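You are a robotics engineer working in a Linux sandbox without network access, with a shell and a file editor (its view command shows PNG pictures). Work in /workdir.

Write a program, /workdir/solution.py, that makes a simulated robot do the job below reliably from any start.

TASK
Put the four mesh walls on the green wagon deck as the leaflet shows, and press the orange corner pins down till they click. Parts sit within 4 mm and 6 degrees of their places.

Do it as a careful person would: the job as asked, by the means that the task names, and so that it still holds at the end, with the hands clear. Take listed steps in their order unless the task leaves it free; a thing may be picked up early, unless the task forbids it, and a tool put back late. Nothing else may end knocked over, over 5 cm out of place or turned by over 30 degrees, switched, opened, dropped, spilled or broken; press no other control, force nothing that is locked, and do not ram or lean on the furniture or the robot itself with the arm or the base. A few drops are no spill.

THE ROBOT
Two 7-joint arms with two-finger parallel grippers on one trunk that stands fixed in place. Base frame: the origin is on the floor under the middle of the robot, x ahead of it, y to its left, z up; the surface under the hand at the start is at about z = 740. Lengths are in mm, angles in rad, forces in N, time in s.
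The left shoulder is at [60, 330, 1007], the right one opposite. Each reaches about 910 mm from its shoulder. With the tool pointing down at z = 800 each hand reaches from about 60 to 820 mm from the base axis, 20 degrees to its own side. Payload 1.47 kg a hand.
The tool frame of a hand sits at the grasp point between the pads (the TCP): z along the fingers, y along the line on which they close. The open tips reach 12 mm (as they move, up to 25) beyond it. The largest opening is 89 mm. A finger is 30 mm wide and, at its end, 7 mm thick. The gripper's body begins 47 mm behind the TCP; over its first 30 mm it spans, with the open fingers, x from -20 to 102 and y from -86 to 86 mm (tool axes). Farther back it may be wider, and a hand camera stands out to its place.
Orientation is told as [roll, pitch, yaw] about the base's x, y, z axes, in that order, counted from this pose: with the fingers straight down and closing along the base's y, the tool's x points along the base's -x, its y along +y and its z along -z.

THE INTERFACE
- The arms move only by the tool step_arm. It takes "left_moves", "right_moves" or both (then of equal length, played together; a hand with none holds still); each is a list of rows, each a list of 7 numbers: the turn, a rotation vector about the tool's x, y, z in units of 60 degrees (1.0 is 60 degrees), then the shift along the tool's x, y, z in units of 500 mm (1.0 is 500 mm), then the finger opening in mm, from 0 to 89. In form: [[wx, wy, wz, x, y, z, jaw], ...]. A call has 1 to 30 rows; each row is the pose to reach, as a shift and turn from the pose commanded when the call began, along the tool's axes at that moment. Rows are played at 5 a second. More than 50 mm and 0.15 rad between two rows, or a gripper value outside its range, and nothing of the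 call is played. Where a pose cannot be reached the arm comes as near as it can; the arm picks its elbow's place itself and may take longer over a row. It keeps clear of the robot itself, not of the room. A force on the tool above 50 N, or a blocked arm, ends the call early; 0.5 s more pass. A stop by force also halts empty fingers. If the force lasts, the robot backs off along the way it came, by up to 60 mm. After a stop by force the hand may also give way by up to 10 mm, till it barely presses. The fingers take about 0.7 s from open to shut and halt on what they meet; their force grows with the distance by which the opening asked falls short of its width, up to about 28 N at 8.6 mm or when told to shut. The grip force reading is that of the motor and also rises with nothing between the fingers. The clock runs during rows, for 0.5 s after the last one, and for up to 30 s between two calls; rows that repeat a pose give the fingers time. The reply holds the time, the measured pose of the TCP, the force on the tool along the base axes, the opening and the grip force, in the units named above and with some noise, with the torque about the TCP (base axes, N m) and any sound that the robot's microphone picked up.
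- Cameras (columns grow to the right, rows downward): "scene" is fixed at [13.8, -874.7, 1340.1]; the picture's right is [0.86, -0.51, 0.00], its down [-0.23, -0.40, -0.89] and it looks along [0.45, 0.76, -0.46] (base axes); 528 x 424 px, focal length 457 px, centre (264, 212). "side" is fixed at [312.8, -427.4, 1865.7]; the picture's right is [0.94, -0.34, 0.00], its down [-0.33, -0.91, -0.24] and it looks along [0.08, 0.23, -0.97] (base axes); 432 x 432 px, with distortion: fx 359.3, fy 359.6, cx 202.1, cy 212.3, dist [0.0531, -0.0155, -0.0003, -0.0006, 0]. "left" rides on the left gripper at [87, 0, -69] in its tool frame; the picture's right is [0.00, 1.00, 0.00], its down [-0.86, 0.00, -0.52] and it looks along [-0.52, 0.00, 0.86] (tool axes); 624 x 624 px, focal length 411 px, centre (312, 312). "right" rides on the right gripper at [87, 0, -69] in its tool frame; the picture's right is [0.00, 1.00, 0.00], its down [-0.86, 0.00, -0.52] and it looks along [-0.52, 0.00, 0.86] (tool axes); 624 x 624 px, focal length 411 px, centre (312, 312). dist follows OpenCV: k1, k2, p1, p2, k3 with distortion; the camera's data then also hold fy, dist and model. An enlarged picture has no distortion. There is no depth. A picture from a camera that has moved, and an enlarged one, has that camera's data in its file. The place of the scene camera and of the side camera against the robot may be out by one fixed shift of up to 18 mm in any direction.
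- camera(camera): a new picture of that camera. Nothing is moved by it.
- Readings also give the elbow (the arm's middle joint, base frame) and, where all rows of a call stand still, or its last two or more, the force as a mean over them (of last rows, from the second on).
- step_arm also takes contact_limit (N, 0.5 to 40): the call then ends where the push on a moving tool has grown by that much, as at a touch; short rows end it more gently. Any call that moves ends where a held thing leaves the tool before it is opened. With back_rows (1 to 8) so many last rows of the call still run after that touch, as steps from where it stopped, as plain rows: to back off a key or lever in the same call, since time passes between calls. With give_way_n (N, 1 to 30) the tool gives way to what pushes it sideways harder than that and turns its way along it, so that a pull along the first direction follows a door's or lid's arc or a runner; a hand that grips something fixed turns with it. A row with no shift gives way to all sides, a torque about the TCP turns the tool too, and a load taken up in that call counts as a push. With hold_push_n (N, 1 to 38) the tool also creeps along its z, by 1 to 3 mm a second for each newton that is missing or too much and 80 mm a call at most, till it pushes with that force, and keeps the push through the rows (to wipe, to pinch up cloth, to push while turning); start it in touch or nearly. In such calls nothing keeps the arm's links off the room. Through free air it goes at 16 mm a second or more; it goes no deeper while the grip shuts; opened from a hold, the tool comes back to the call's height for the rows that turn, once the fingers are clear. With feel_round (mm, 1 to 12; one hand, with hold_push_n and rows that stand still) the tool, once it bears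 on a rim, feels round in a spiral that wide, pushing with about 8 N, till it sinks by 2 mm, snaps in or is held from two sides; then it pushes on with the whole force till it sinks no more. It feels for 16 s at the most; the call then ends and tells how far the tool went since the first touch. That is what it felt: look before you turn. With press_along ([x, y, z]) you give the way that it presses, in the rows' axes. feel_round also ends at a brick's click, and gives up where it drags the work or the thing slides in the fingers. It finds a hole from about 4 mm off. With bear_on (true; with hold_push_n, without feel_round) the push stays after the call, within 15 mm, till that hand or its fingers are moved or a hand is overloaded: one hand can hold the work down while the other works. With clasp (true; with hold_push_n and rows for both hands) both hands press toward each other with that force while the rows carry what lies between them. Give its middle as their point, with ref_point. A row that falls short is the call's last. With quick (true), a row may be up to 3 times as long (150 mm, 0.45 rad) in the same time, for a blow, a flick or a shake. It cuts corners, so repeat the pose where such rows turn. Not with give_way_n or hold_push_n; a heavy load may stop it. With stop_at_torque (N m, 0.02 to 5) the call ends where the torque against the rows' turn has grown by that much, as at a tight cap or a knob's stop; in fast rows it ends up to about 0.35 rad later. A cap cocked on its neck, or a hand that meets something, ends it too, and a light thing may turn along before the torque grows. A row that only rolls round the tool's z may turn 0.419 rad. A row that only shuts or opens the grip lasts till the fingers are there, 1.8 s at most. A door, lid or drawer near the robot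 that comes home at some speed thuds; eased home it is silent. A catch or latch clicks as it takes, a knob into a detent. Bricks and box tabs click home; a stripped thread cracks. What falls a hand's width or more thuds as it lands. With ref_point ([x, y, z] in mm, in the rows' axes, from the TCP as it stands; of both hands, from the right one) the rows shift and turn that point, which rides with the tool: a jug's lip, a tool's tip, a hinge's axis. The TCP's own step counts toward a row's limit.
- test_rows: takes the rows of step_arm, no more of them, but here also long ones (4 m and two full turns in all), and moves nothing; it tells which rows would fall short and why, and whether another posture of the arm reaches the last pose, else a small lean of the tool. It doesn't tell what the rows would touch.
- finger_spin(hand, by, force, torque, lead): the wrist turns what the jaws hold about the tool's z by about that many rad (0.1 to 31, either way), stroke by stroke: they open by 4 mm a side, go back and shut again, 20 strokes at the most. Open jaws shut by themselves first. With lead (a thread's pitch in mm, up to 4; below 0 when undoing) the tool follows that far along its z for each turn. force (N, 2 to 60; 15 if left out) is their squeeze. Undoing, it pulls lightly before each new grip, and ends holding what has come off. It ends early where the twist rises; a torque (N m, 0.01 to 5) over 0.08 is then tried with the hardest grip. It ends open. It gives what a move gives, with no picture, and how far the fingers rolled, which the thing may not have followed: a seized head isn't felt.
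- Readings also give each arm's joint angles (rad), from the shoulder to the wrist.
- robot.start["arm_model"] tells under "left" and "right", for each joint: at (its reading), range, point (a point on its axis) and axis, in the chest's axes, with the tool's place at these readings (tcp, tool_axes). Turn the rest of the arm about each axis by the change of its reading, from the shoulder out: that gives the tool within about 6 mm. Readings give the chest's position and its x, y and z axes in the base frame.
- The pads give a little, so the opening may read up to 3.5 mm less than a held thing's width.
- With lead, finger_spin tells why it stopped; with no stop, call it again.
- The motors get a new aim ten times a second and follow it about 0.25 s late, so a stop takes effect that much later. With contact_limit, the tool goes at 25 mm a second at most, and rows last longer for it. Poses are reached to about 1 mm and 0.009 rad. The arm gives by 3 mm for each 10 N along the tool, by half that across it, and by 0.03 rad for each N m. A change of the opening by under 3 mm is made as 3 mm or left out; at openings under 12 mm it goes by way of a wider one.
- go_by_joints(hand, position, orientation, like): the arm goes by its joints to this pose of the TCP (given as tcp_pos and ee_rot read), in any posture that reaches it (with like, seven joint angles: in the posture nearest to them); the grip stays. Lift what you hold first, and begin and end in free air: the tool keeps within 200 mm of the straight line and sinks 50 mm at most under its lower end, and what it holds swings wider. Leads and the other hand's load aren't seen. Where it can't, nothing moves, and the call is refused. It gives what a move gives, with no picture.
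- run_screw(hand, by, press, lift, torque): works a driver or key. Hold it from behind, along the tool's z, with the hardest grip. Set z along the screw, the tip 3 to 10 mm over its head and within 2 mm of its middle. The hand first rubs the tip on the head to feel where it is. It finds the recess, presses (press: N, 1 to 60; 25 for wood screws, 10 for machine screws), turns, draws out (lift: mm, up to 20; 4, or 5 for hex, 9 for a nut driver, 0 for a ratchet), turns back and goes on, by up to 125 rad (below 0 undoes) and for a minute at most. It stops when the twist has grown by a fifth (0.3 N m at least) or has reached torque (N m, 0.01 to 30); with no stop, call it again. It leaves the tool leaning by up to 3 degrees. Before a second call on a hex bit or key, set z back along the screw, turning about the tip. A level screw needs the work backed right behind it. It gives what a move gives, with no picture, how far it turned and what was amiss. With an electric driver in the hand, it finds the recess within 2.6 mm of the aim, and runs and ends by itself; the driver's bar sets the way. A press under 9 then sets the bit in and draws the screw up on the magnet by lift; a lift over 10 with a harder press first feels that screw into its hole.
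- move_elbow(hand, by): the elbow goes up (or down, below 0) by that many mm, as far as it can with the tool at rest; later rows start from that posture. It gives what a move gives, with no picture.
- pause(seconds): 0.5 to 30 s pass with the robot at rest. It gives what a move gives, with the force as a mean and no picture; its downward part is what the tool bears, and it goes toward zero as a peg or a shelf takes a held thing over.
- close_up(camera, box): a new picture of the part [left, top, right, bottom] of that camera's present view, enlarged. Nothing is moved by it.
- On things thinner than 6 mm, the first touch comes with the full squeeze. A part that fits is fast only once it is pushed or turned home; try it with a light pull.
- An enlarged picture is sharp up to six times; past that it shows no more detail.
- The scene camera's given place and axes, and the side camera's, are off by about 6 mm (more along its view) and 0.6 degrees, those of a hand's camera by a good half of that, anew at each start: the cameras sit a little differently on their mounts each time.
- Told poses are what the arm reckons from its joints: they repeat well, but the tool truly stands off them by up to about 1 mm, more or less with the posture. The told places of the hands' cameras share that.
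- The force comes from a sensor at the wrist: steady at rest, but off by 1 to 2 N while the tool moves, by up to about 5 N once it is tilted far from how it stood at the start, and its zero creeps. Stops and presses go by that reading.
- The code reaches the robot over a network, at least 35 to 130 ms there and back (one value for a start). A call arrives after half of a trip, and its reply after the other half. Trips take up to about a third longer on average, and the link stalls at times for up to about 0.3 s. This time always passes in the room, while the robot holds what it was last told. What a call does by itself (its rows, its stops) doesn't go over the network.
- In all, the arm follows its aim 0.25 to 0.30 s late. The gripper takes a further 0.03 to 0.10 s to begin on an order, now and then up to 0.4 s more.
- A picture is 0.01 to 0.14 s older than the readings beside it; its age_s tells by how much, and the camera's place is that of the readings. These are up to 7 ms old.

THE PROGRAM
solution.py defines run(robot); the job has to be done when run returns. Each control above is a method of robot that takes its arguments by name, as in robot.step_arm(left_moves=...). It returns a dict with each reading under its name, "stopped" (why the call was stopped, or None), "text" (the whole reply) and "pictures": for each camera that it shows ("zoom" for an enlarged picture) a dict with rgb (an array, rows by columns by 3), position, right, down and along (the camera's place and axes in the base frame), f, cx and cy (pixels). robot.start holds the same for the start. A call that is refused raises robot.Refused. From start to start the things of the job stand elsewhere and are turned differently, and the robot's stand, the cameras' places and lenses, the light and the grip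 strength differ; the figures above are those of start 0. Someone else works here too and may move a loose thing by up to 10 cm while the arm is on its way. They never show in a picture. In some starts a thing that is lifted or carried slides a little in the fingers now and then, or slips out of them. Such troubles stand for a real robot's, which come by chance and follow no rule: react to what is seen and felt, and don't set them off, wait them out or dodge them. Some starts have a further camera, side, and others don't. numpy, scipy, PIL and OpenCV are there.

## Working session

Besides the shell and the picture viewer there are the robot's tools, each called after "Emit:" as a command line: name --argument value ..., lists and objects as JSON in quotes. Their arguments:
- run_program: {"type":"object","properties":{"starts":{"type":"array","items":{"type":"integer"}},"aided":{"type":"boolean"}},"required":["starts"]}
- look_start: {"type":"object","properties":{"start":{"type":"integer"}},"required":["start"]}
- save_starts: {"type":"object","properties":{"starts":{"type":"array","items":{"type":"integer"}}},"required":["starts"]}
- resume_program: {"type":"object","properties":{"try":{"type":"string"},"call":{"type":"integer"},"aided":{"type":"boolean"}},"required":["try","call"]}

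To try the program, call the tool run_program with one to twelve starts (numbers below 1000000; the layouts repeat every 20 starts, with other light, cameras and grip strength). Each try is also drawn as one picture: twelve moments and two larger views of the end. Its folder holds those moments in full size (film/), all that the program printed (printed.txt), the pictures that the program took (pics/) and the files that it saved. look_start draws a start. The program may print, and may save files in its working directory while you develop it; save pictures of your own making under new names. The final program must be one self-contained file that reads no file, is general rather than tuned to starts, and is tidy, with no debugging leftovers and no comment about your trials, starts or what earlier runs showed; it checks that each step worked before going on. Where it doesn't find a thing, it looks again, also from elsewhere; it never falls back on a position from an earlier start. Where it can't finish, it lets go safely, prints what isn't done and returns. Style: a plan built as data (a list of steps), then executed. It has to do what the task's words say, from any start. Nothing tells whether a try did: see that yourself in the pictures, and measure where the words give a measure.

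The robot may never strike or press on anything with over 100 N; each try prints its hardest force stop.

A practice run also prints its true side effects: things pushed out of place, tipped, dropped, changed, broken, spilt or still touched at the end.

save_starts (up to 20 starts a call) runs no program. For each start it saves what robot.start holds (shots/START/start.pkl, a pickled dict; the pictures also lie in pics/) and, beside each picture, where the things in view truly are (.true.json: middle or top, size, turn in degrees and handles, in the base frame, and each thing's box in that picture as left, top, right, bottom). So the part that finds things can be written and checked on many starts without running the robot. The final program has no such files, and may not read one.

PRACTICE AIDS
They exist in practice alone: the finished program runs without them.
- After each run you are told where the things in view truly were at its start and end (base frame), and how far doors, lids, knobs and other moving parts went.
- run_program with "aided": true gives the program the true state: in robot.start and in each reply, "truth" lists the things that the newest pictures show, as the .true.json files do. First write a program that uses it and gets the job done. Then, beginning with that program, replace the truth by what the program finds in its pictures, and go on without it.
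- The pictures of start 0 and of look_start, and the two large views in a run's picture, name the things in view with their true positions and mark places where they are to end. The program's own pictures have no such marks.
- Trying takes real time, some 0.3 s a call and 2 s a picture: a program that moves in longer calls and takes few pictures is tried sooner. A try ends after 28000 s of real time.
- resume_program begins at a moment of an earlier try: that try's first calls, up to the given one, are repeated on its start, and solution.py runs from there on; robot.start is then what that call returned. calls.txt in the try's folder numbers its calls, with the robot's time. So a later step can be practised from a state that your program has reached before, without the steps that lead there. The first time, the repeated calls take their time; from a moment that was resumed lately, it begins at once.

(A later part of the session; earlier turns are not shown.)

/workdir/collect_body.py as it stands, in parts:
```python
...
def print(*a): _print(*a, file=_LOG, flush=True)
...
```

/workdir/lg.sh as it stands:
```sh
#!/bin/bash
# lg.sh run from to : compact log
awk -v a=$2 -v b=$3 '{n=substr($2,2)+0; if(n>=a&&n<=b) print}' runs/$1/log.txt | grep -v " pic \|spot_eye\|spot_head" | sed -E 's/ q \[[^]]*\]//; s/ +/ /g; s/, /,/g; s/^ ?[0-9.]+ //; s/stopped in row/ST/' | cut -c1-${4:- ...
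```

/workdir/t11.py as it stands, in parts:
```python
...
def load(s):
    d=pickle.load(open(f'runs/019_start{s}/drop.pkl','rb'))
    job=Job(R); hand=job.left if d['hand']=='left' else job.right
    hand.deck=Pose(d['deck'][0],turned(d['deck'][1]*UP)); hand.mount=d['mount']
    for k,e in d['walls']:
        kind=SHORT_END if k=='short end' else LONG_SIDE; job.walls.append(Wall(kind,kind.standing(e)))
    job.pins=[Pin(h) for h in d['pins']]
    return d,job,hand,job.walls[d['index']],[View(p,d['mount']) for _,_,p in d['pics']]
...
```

```bash
cd /workdir && cp core.py solution.py && python - <<'E'
import pickle
R=pickle.load(open('runs/076_start211/truth.pkl','rb'))
print(R[0][1][0].keys())
for n,T in R:
    if n<180: continue
    pins=[(t['centre'],t['yaw'],t['tilt']) for t in T if 'pin' in t['name']]
    odd=[p for p in pins if p[0][2]>830 or abs(p[1]+90)>1.5]
    print(n,odd)
E
grep -n "held_pin_reach\|STEP" runs/076_start211/log.txt | cut -c1-120
```

```text
dict_keys(['name', 'centre', 'size', 'yaw', 'tilt', 'foot_top_z'])
180 []
182 []
186 []
188 []
196 [([259.0, 98.0, 987.0], -83.0, 0)]
201 [([258.0, 100.0, 958.0], -83.0, 0)]
205 [([259.0, 100.0, 890.0], -83.0, 0)]
209 [([259.0, 100.0, 890.0], -83.0, 0)]
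211 [([259.0, 100.0, 890.0], -83.0, 0)]
231 [([259.0, 100.0, 827.0], -83.0, 0)]
233 [([259.0, 100.0, 827.0], -83.0, 0)]
237 [([259.0, 100.0, 827.0], -83.0, 0)]
239 [([259.0, 100.0, 827.0], -83.0, 0)]
248 [([259.0, 100.0, 827.0], -83.0, 0), ([489.0, 100.0, 988.0], -90.0, 0)]
254 [([259.0, 100.0, 827.0], -83.0, 0), ([488.0, 100.0, 958.0], -90.0, 0)]
258 [([259.0, 100.0, 827.0], -83.0, 0), ([489.0, 100.0, 890.0], -90.0, 0)]
262 [([259.0, 100.0, 827.0], -83.0, 0), ([489.0, 100.0, 890.0], -90.0, 0)]
264 [([259.0, 100.0, 827.0], -83.0, 0), ([489.0, 100.0, 890.0], -90.0, 0)]
283 [([259.0, 100.0, 827.0], -83.0, 0)]
285 [([259.0, 100.0, 827.0], -83.0, 0)]
289 [([259.0, 100.0, 827.0], -83.0, 0)]
291 [([259.0, 100.0, 827.0], -83.0, 0)]
301 [([259.0, 100.0, 827.0], -83.0, 0), ([258.0, -299.0, 986.0], -90.0, 0)]
303 [([259.0, 100.0, 827.0], -83.0, 0), ([258.0, -300.0, 958.0], -90.0, 0)]
306 [([259.0, 100.0, 827.0], -83.0, 0), ([259.0, -300.0, 891.0], -90.0, 0)]
310 [([259.0, 100.0, 827.0], -83.0, 0), ([259.0, -300.0, 892.0], -90.0, 0)]
312 [([259.0, 100.0, 827.0], -83.0, 0), ([259.0, -300.0, 892.0], -90.0, 0)]
331 [([259.0, 100.0, 827.0], -83.0, 0)]
333 [([259.0, 100.0, 827.0], -83.0, 0)]
337 [([259.0, 100.0, 827.0], -83.0, 0)]
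339 [([259.0, 100.0, 827.0], -83.0, 0)]
350 [([259.0, 100.0, 827.0], -83.0, 0), ([489.0, -301.0, 988.0], -95.0, 0)]
353 [([259.0, 100.0, 827.0], -83.0, 0), ([489.0, -300.0, 959.0], -95.0, 1)]
356 [([259.0, 100.0, 827.0], -83.0, 0), ([489.0, -299.0, 889.0], -95.0, 1)]
360 [([259.0, 100.0, 827.0], -83.0, 0), ([489.0, -299.0, 889.0], -95.0, 1)]
362 [([259.0, 100.0, 827.0], -83.0, 0), ([489.0, -299.0, 889.0], -95.0, 1)]
382 [([259.0, 100.0, 827.0], -83.0, 0), ([489.0, -300.0, 827.0], -95.0, 1)]
384 [([259.0, 100.0, 827.0], -83.0, 0), ([489.0, -300.0, 827.0], -95.0, 1)]
68:  63.0 #38 STEP the left short end
130: 128.7 #77 STEP the right short end
188: 179.7 #112 STEP the near long side
248: 239.4 #149 STEP the far long side
306: 291.4 #184 STEP the near left pin
324: 308.7 #196 held_pin_reach (., .) -> 118.80
330: 313.7 #201 held_pin_reach (., .) -> 118.20
337: 319.4 #205 held_pin_reach (., .) -> 119.00
379: 353.8 #235 STEP the far left pin
398: 372.1 #248 held_pin_reach (., .) -> 119.00
405: 378.2 #254 held_pin_reach (., .) -> 118.40
412: 383.8 #258 held_pin_reach (., .) -> 118.80
453: 418.4 #287 STEP the near right pin
473: 440.0 #301 held_pin_reach (., .) -> 119.40
476: 442.0 #303 held_pin_reach (., .) -> 119.60
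482: 446.5 #306 held_pin_reach (., .) -> 118.40
523: 478.9 #335 STEP the far right pin
544: 500.6 #350 held_pin_reach (., .) -> 118.00
548: 503.7 #353 held_pin_reach (., .) -> 117.60
554: 508.4 #356 held_pin_reach (., .) -> 117.60
```

```bash
cd /workdir && ./lg.sh 076_start211 188 197 150; echo; ./lg.sh 076_start211 339 351 150; ls runs/076_start211/pics | sed -n '/196\|201/p'
```

```text
#188 pinpoint (.,[308.59,265.39,871.01],[1.0,-0.0,0.0],.) -> [307.61,265.53,875.77]
#188 sight (WNone,.,P([308.6,265.4,880.0] [180.0,0.0,0.0])) -> P([307.6,265.5,884.8] [180.0,0.0,0.0])
#189 step l [ 307.5 265.2 1000.1] [0.004,-0.003,-1.572] F [0.0,-0.1,0.1] T [0.03,0.01,0.01] w 31.7 
#190 step l [307.2 265.8 931.2] [-0.003,-0.003,-1.572] F [0.0,-0.1,0.4] T [0.02,0.01,0.01] w 31.7 
#191 step l [307.1 265.7 871.1] [-0.002,-0.003,-1.572] F [-0.1,-0.2,0.3] T [0.03,-0.01,0.01] w 31.7 
#192 step l [307.3 265.9 871.5] [0.0,0.003,-1.573] F [-0.1,0.2,0.8] T [0.06,-0.01,0.01] w 19.5 
#192 grasp (.,P([307.6,265.5,870.8] [180.0,0.0,90.0]),20,32,0) -> None
#193 step l [307. 265.7 901.2] [0.002,0.002,-1.571] F [-0.1,-0.1,-0.4] T [0.02,0.0,0.0] w 19.5 
#194 step l [ 307.4 266.1 1040. ] [0.0,0.002,-1.571] F [-0.3,-0.1,-0.3] T [0.02,-0.03,0.01] w 19.2 
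#195 step l [ 258.5 98.5 1039.4] [0.0,0.002,-1.573] F [0.1,0.0,-0.2] T [0.0,0.02,0.01] w 19.2 
#196 held_pin_reach (.,.) -> 118.80
#197 step l [ 259.4 101.2 1010.9] [0.002,0.002,-1.571] F [-0.3,-0.1,-0.1] T [0.02,-0.03,0.01] w 19.2 

#339 pinpoint (.,[398.59,-463.61,876.01],[1.0,0.0,0.0],.) -> [398.19,-463.7,875.4]
#339 sight (WNone,.,P([398.6,-463.6,885.0] [180.0,0.0,0.0])) -> P([398.2,-463.7,884.4] [180.0,0.0,0.0])
#340 step r [ 398. -464. 1000.2] [0.002,0.002,1.574] F [0.0,0.0,-0.1] T [0.0,0.0,-0.01] w 32.5 
#341 step r [ 397.9 -462.6 930.5] [0.002,0.002,1.574] F [0.3,-0.1,-0.3] T [0.02,0.04,0.0] w 32.5 
#342 step r [ 398.5 -464.3 870.1] [-0.005,-0.003,1.567] F [0.0,0.1,-0.2] T [-0.01,-0.01,0.0] w 32.5 
#343 step r [ 398.6 -464.4 870.3] [-0.005,-0.003,1.565] F [0.0,0.1,0.0] T [-0.01,-0.01,0.0] w 32.5 
#344 step r [ 398.2 -463.3 870.5] [-0.005,-0.003,1.565] F [0.0,0.1,0.0] T [-0.01,0.0,0.0] w 32.5 
#345 step r [ 398.3 -463.3 870.5] [0.002,0.0,1.574] F [0.1,-0.1,-0.2] T [0.01,0.01,0.01] w 32.5 
#346 step r [ 398.3 -463.4 870.5] [0.002,0.0,1.574] F [-0.1,0.3,0.2] T [-0.03,-0.04,0.0] w 19.5 
#346 grasp (.,P([398.2,-463.7,870.4] [-180.0,0.0,-90.0]),20,32,0) -> None
#347 step r [ 398.4 -463.3 900.9] [0.004,-0.007,1.576] F [0.0,0.1,-0.6] T [-0.02,0.0,0.0] w 19.5 
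#348 step r [ 397.5 -462.9 1039.2] [0.002,-0.005,1.574] F [-0.1,0.0,-0.6] T [0.01,-0.01,-0.01] w 19.5 
#349 step r [ 488.9 -298.7 1039.6] [0.0,0.0,1.574] F [-0.1,-0.5,-0.6] T [0.03,-0.04,-0.02] w 19.5 
#350 held_pin_reach (.,.) -> 118.00
#351 step r [ 488.7 -299.1 1010.6] [-0.002,0.002,1.576] F [0.1,-0.1,-0.4] T [0.0,0.01,0.0] w 19.5 
```

```bash
cd /workdir && cmp solution.py runs/075_start257/solution.py && echo "solution.py is the plain v8" && python - <<'E'
import glob
from PIL import Image
fs=sorted(glob.glob('runs/076_start211/pics/*zoom*.png'))
print(len(fs), fs[-14:])
pick=fs[-12:]
W=Image.new('RGB',(4*320,3*320))
for i,f in enumerate(pick): W.paste(Image.open(f).convert('RGB').resize((320,320)),((i%4)*320,(i//4)*320))
W.save('pin_closeups.png')
E
```

```text
solution.py is the plain v8
76 ['runs/076_start211/pics/346_zoom.png', 'runs/076_start211/pics/350_zoom.png', 'runs/076_start211/pics/352_zoom.png', 'runs/076_start211/pics/372_zoom.png', 'runs/076_start211/pics/374_zoom.png', 'runs/076_start211/pics/378_zoom.png', 'runs/076_start211/pics/380_zoom.png', 'runs/076_start211/pics/392_zoom.png', 'runs/076_start211/pics/395_zoom.png', 'runs/076_start211/pics/398_zoom.png', 'runs/076_start211/pics/402_zoom.png', 'runs/076_start211/pics/404_zoom.png', 'runs/076_start211/pics/425_zoom.png', 'runs/076_start211/pics/427_zoom.png']
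```

View /workdir/pin_closeups.png

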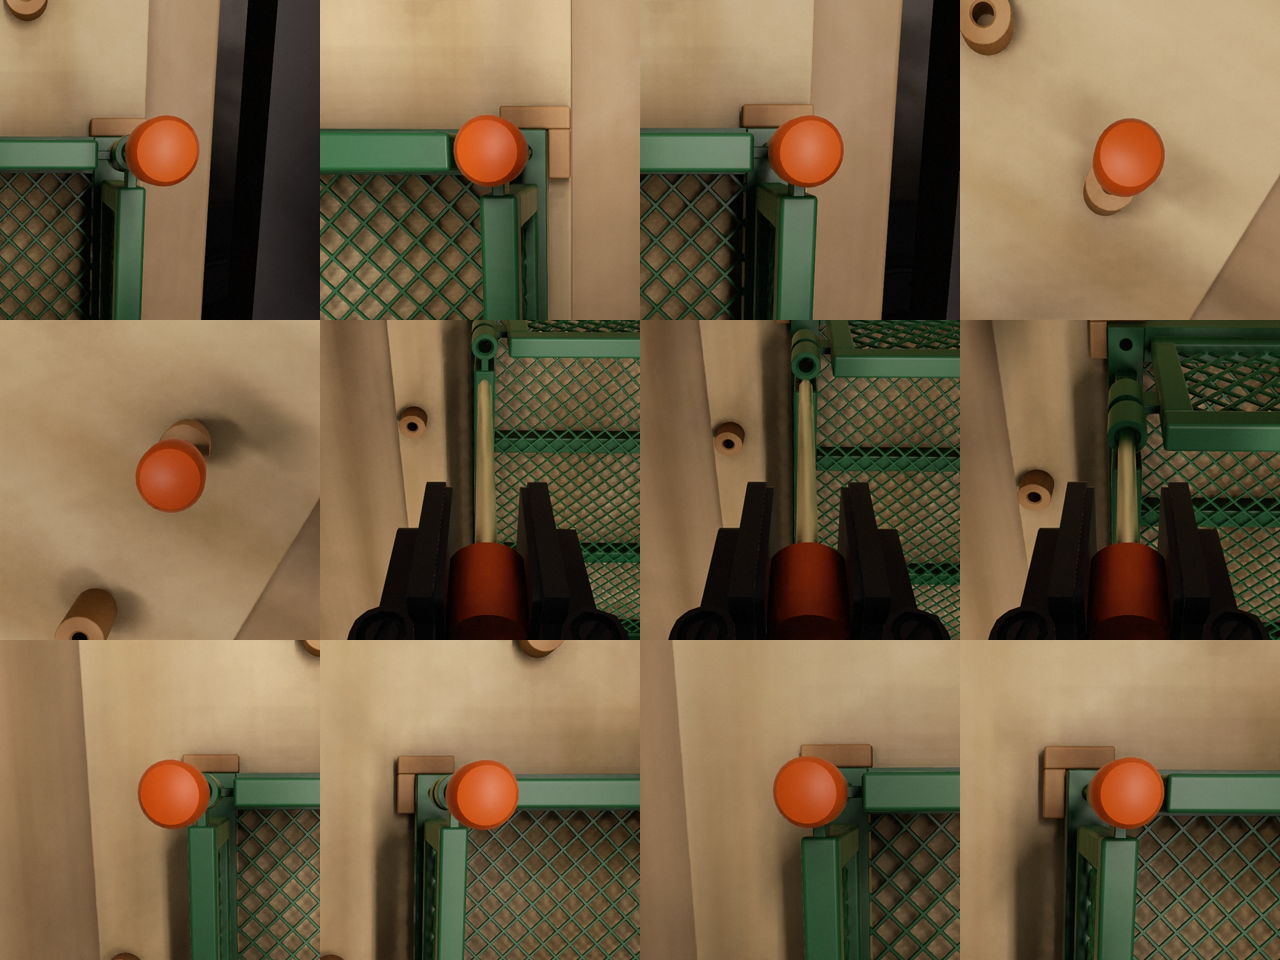

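Emit:
run_program --starts '[300,303,305,306,309,311,313,314,316,318]'

```text
start 300: the program ran to its end; ended at 548 s after 377 calls; force stops 0; side effects: none; picture: runs/077_start300/film.png
truly, at the start (base frame, mm): short mesh end middle [419.0, 185.0, 811.0], turned 0.0 degrees; long mesh side middle [601.0, 120.0, 811.0], turned -90.0 degrees; short mesh end middle [419.0, -385.0, 811.0], turned 0.0 degrees; long mesh side middle [601.0, -320.0, 811.0], turned -90.0 degrees; corner pin middle [358.0, 265.0, 819.0], turned -90.0 degrees; corner pin middle [448.0, 265.0, 819.0], turned -90.0 degrees; corner pin middle [358.0, -465.0, 819.0], turned -90.0 degrees; corner pin middle [448.0, -465.0, 819.0], turned -90.0 degrees; wagon deck middle [424.0, -100.0, 762.0], turned -90.0 degrees; wagon bed kit board middle [453.0, -100.0, 768.0], turned -90.0 degrees
truly, at the end (base frame, mm): short mesh end middle [424.0, 100.0, 813.0], turned 0.0 degrees; long mesh side middle [309.0, -100.0, 813.0], turned -90.0 degrees; short mesh end middle [424.0, -299.0, 813.0], turned 0.0 degrees; long mesh side middle [539.0, -99.0, 813.0], turned -90.0 degrees; corner pin middle [309.0, 100.0, 827.0], turned -90.0 degrees; corner pin middle [539.0, 100.0, 827.0], turned -97.0 degrees; corner pin middle [309.0, -300.0, 827.0], turned -89.0 degrees; corner pin middle [539.0, -300.0, 827.0], turned -90.0 degrees
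The wagon bed is assembled.

start 303: the program ran to its end; ended at 574 s after 383 calls; force stops 0; side effects: none; picture: runs/077_start303/film.png
truly, at the start (base frame, mm): short mesh end middle [369.0, 235.0, 811.0], turned 0.0 degrees; long mesh side middle [551.0, 170.0, 811.0], turned -90.0 degrees; short mesh end middle [369.0, -335.0, 811.0], turned 0.0 degrees; long mesh side middle [551.0, -270.0, 811.0], turned -90.0 degrees; corner pin middle [308.0, 315.0, 819.0], turned -90.0 degrees; corner pin middle [398.0, 315.0, 819.0], turned -90.0 degrees; corner pin middle [308.0, -415.0, 819.0], turned -90.0 degrees; corner pin middle [398.0, -415.0, 819.0], turned -90.0 degrees; wagon deck middle [374.0, -50.0, 762.0], turned -90.0 degrees; wagon bed kit board middle [403.0, -50.0, 768.0], turned -90.0 degrees
truly, at the end (base frame, mm): short mesh end middle [374.0, 150.0, 813.0], turned 0.0 degrees; long mesh side middle [259.0, -50.0, 813.0], turned -90.0 degrees; short mesh end middle [374.0, -250.0, 813.0], turned 0.0 degrees; long mesh side middle [489.0, -50.0, 813.0], turned -90.0 degrees; corner pin middle [259.0, 150.0, 827.0], turned -90.0 degrees; corner pin middle [489.0, 150.0, 827.0], turned -90.0 degrees; corner pin middle [259.0, -250.0, 827.0], turned -90.0 degrees; corner pin middle [489.0, -250.0, 827.0], turned -90.0 degrees
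The wagon bed is assembled.

start 305: the program ran to its end; ended at 533 s after 383 calls; force stops 0; side effects: none; picture: runs/077_start305/film.png
truly, at the start (base frame, mm): short mesh end middle [419.0, 385.0, 811.0], turned 0.0 degrees; long mesh side middle [601.0, 320.0, 811.0], turned -90.0 degrees; short mesh end middle [419.0, -185.0, 811.0], turned 0.0 degrees; long mesh side middle [601.0, -120.0, 811.0], turned -90.0 degrees; corner pin middle [358.0, 465.0, 819.0], turned -90.0 degrees; corner pin middle [448.0, 465.0, 819.0], turned -90.0 degrees; corner pin middle [358.0, -265.0, 819.0], turned -90.0 degrees; corner pin middle [448.0, -265.0, 819.0], turned -90.0 degrees; wagon deck middle [424.0, 100.0, 762.0], turned -90.0 degrees; wagon bed kit board middle [453.0, 100.0, 768.0], turned -90.0 degrees
truly, at the end (base frame, mm): short mesh end middle [424.0, 300.0, 813.0], turned 0.0 degrees; long mesh side middle [539.0, 100.0, 813.0], turned -90.0 degrees; short mesh end middle [424.0, -100.0, 813.0], turned 0.0 degrees; long mesh side middle [309.0, 101.0, 813.0], turned -90.0 degrees; corner pin middle [309.0, 300.0, 827.0], turned -91.0 degrees; corner pin middle [539.0, 300.0, 827.0], turned -90.0 degrees; corner pin middle [309.0, -100.0, 827.0], turned -90.0 degrees; corner pin middle [539.0, -100.0, 827.0], turned -90.0 degrees
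The wagon bed is assembled.

start 306: the program ran to its end; ended at 574 s after 384 calls; force stops 0; side effects: none; picture: runs/077_start306/film.png
truly, at the start (base frame, mm): short mesh end middle [369.0, 385.0, 811.0], turned 0.0 degrees; long mesh side middle [551.0, 320.0, 811.0], turned -90.0 degrees; short mesh end middle [369.0, -185.0, 811.0], turned 0.0 degrees; long mesh side middle [551.0, -120.0, 811.0], turned -90.0 degrees; corner pin middle [308.0, 465.0, 819.0], turned -90.0 degrees; corner pin middle [398.0, 465.0, 819.0], turned -90.0 degrees; corner pin middle [308.0, -265.0, 819.0], turned -90.0 degrees; corner pin middle [398.0, -265.0, 819.0], turned -90.0 degrees; wagon deck middle [374.0, 100.0, 762.0], turned -90.0 degrees; wagon bed kit board middle [403.0, 100.0, 768.0], turned -90.0 degrees
truly, at the end (base frame, mm): short mesh end middle [374.0, 300.0, 813.0], turned 0.0 degrees; long mesh side middle [489.0, 100.0, 814.0], turned -90.0 degrees; short mesh end middle [374.0, -100.0, 813.0], turned 0.0 degrees; long mesh side middle [259.0, 100.0, 813.0], turned -90.0 degrees; corner pin middle [259.0, 300.0, 827.0], turned -90.0 degrees; corner pin middle [489.0, 300.0, 827.0], turned -90.0 degrees; corner pin middle [259.0, -100.0, 827.0], turned -90.0 degrees; corner pin middle [489.0, -100.0, 827.0], turned -90.0 degrees
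The wagon bed is assembled.

start 309: the program ran to its end; ended at 566 s after 385 calls; force stops 0; side effects: none; picture: runs/077_start309/film.png
truly, at the start (base frame, mm): short mesh end middle [369.0, 185.0, 811.0], turned 0.0 degrees; long mesh side middle [551.0, 120.0, 811.0], turned -90.0 degrees; short mesh end middle [369.0, -385.0, 811.0], turned 0.0 degrees; long mesh side middle [551.0, -320.0, 811.0], turned -90.0 degrees; corner pin middle [308.0, 265.0, 819.0], turned -90.0 degrees; corner pin middle [398.0, 265.0, 819.0], turned -90.0 degrees; corner pin middle [308.0, -465.0, 819.0], turned -90.0 degrees; corner pin middle [398.0, -465.0, 819.0], turned -90.0 degrees; wagon deck middle [374.0, -100.0, 762.0], turned -90.0 degrees; wagon bed kit board middle [403.0, -100.0, 768.0], turned -90.0 degrees
truly, at the end (base frame, mm): short mesh end middle [374.0, 100.0, 813.0], turned 0.0 degrees; long mesh side middle [260.0, -100.0, 813.0], turned -90.0 degrees; short mesh end middle [375.0, -299.0, 813.0], turned 0.0 degrees; long mesh side middle [489.0, -100.0, 813.0], turned -90.0 degrees; corner pin middle [259.0, 100.0, 827.0], turned -90.0 degrees; corner pin middle [489.0, 100.0, 827.0], turned -91.0 degrees; corner pin middle [259.0, -300.0, 827.0], turned -90.0 degrees; corner pin middle [489.0, -300.0, 827.0], turned -90.0 degrees
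The wagon bed is assembled.

start 311: the program ran to its end; ended at 562 s after 394 calls; force stops 0; side effects: none; picture: runs/077_start311/film.png
truly, at the start (base frame, mm): short mesh end middle [369.0, 185.0, 811.0], turned 0.0 degrees; long mesh side middle [551.0, 120.0, 811.0], turned -90.0 degrees; short mesh end middle [369.0, -385.0, 811.0], turned 0.0 degrees; long mesh side middle [551.0, -320.0, 811.0], turned -90.0 degrees; corner pin middle [308.0, 265.0, 819.0], turned -90.0 degrees; corner pin middle [398.0, 265.0, 819.0], turned -90.0 degrees; corner pin middle [308.0, -465.0, 819.0], turned -90.0 degrees; corner pin middle [398.0, -465.0, 819.0], turned -90.0 degrees; wagon deck middle [374.0, -100.0, 762.0], turned -90.0 degrees; wagon bed kit board middle [403.0, -100.0, 768.0], turned -90.0 degrees
truly, at the end (base frame, mm): short mesh end middle [374.0, 100.0, 813.0], turned 0.0 degrees; long mesh side middle [259.0, -100.0, 813.0], turned -90.0 degrees; short mesh end middle [374.0, -300.0, 813.0], turned 0.0 degrees; long mesh side middle [489.0, -100.0, 814.0], turned -90.0 degrees; corner pin middle [259.0, 100.0, 827.0], turned -90.0 degrees; corner pin middle [489.0, 100.0, 827.0], turned -90.0 degrees; corner pin middle [259.0, -300.0, 827.0], turned -90.0 degrees; corner pin middle [489.0, -300.0, 827.0], turned -90.0 degrees
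the near long side: it slipped out of the fingers
The wagon bed is assembled.

start 313: the program ran to its end; ended at 561 s after 391 calls; force stops 0; side effects: none; picture: runs/077_start313/film.png
truly, at the start (base frame, mm): short mesh end middle [369.0, 335.0, 811.0], turned 0.0 degrees; long mesh side middle [551.0, 270.0, 811.0], turned -90.0 degrees; short mesh end middle [369.0, -235.0, 811.0], turned 0.0 degrees; long mesh side middle [551.0, -170.0, 811.0], turned -90.0 degrees; corner pin middle [308.0, 415.0, 819.0], turned -90.0 degrees; corner pin middle [398.0, 415.0, 819.0], turned -90.0 degrees; corner pin middle [308.0, -315.0, 819.0], turned -90.0 degrees; corner pin middle [398.0, -315.0, 819.0], turned -90.0 degrees; wagon deck middle [374.0, 50.0, 762.0], turned -90.0 degrees; wagon bed kit board middle [403.0, 50.0, 768.0], turned -90.0 degrees
truly, at the end (base frame, mm): short mesh end middle [374.0, 250.0, 813.0], turned 0.0 degrees; long mesh side middle [489.0, 50.0, 814.0], turned -90.0 degrees; short mesh end middle [374.0, -150.0, 813.0], turned 0.0 degrees; long mesh side middle [259.0, 50.0, 813.0], turned -90.0 degrees; corner pin middle [259.0, 250.0, 827.0], turned -78.0 degrees; corner pin middle [489.0, 250.0, 827.0], turned -90.0 degrees; corner pin middle [259.0, -150.0, 827.0], turned -101.0 degrees; corner pin middle [489.0, -150.0, 827.0], turned -89.0 degrees
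The wagon bed is assembled.

start 314: the program ran to its end; ended at 567 s after 390 calls; force stops 0; side effects: none; picture: runs/077_start314/film.png
truly, at the start (base frame, mm): short mesh end middle [469.0, 335.0, 811.0], turned 0.0 degrees; long mesh side middle [651.0, 270.0, 811.0], turned -90.0 degrees; short mesh end middle [469.0, -235.0, 811.0], turned 0.0 degrees; long mesh side middle [651.0, -170.0, 811.0], turned -90.0 degrees; corner pin middle [408.0, 415.0, 819.0], turned -90.0 degrees; corner pin middle [498.0, 415.0, 819.0], turned -90.0 degrees; corner pin middle [408.0, -315.0, 819.0], turned -90.0 degrees; corner pin middle [498.0, -315.0, 819.0], turned -90.0 degrees; wagon deck middle [474.0, 50.0, 762.0], turned -90.0 degrees; wagon bed kit board middle [503.0, 50.0, 768.0], turned -90.0 degrees
truly, at the end (base frame, mm): short mesh end middle [474.0, 250.0, 813.0], turned 0.0 degrees; long mesh side middle [589.0, 50.0, 814.0], turned -90.0 degrees; short mesh end middle [474.0, -150.0, 813.0], turned 0.0 degrees; long mesh side middle [359.0, 51.0, 813.0], turned -90.0 degrees; corner pin middle [359.0, 250.0, 827.0], turned -90.0 degrees; corner pin middle [589.0, 250.0, 827.0], turned -90.0 degrees; corner pin middle [359.0, -150.0, 827.0], turned -90.0 degrees; corner pin middle [589.0, -150.0, 827.0], turned -91.0 degrees
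The wagon bed is assembled.

start 316: the program ran to its end; ended at 541 s after 385 calls; force stops 0; side effects: none; picture: runs/077_start316/film.png
truly, at the start (base frame, mm): short mesh end middle [469.0, 235.0, 811.0], turned 0.0 degrees; long mesh side middle [651.0, 170.0, 811.0], turned -90.0 degrees; short mesh end middle [469.0, -335.0, 811.0], turned 0.0 degrees; long mesh side middle [651.0, -270.0, 811.0], turned -90.0 degrees; corner pin middle [408.0, 315.0, 819.0], turned -90.0 degrees; corner pin middle [498.0, 315.0, 819.0], turned -90.0 degrees; corner pin middle [408.0, -415.0, 819.0], turned -90.0 degrees; corner pin middle [498.0, -415.0, 819.0], turned -90.0 degrees; wagon deck middle [474.0, -50.0, 762.0], turned -90.0 degrees; wagon bed kit board middle [503.0, -50.0, 768.0], turned -90.0 degrees
truly, at the end (base frame, mm): short mesh end middle [474.0, 150.0, 813.0], turned 0.0 degrees; long mesh side middle [359.0, -50.0, 813.0], turned -90.0 degrees; short mesh end middle [474.0, -250.0, 813.0], turned 0.0 degrees; long mesh side middle [589.0, -50.0, 813.0], turned -90.0 degrees; corner pin middle [359.0, 150.0, 827.0], turned -90.0 degrees; corner pin middle [589.0, 150.0, 827.0], turned -90.0 degrees; corner pin middle [359.0, -250.0, 827.0], turned -90.0 degrees; corner pin middle [589.0, -250.0, 827.0], turned -90.0 degrees
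The wagon bed is assembled.

start 318: the program ran to its end; ended at 561 s after 381 calls; force stops 0; side effects: none; picture: runs/077_start318/film.png
truly, at the start (base frame, mm): short mesh end middle [369.0, 235.0, 811.0], turned 0.0 degrees; long mesh side middle [551.0, 170.0, 811.0], turned -90.0 degrees; short mesh end middle [369.0, -335.0, 811.0], turned 0.0 degrees; long mesh side middle [551.0, -270.0, 811.0], turned -90.0 degrees; corner pin middle [308.0, 315.0, 819.0], turned -90.0 degrees; corner pin middle [398.0, 315.0, 819.0], turned -90.0 degrees; corner pin middle [308.0, -415.0, 819.0], turned -90.0 degrees; corner pin middle [398.0, -415.0, 819.0], turned -90.0 degrees; wagon deck middle [374.0, -50.0, 762.0], turned -90.0 degrees; wagon bed kit board middle [403.0, -50.0, 768.0], turned -90.0 degrees
truly, at the end (base frame, mm): short mesh end middle [374.0, 150.0, 813.0], turned 0.0 degrees; long mesh side middle [259.0, -50.0, 813.0], turned -90.0 degrees; short mesh end middle [374.0, -250.0, 813.0], turned 0.0 degrees; long mesh side middle [489.0, -49.0, 813.0], turned -90.0 degrees; corner pin middle [259.0, 150.0, 827.0], turned -90.0 degrees; corner pin middle [489.0, 150.0, 827.0], turned -90.0 degrees; corner pin middle [259.0, -250.0, 827.0], turned -90.0 degrees; corner pin middle [489.0, -250.0, 827.0], turned -90.0 degrees
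The wagon bed is assembled.
```

```bash
cd /workdir && cmp solution.py runs/077_start318/solution.py && cmp solution.py core.py && echo "final file = the one last run" && grep -nE "open\(|pickle|truth|np\.load|imread" solution.py; grep -c "slipped" runs/07[457]_start*/printed.txt | grep -v ":0"
```

```text
final file = the one last run
runs/074_start204/printed.txt:1
runs/074_start211/printed.txt:2
runs/075_start218/printed.txt:1
runs/075_start234/printed.txt:1
runs/077_start311/printed.txt:1
```

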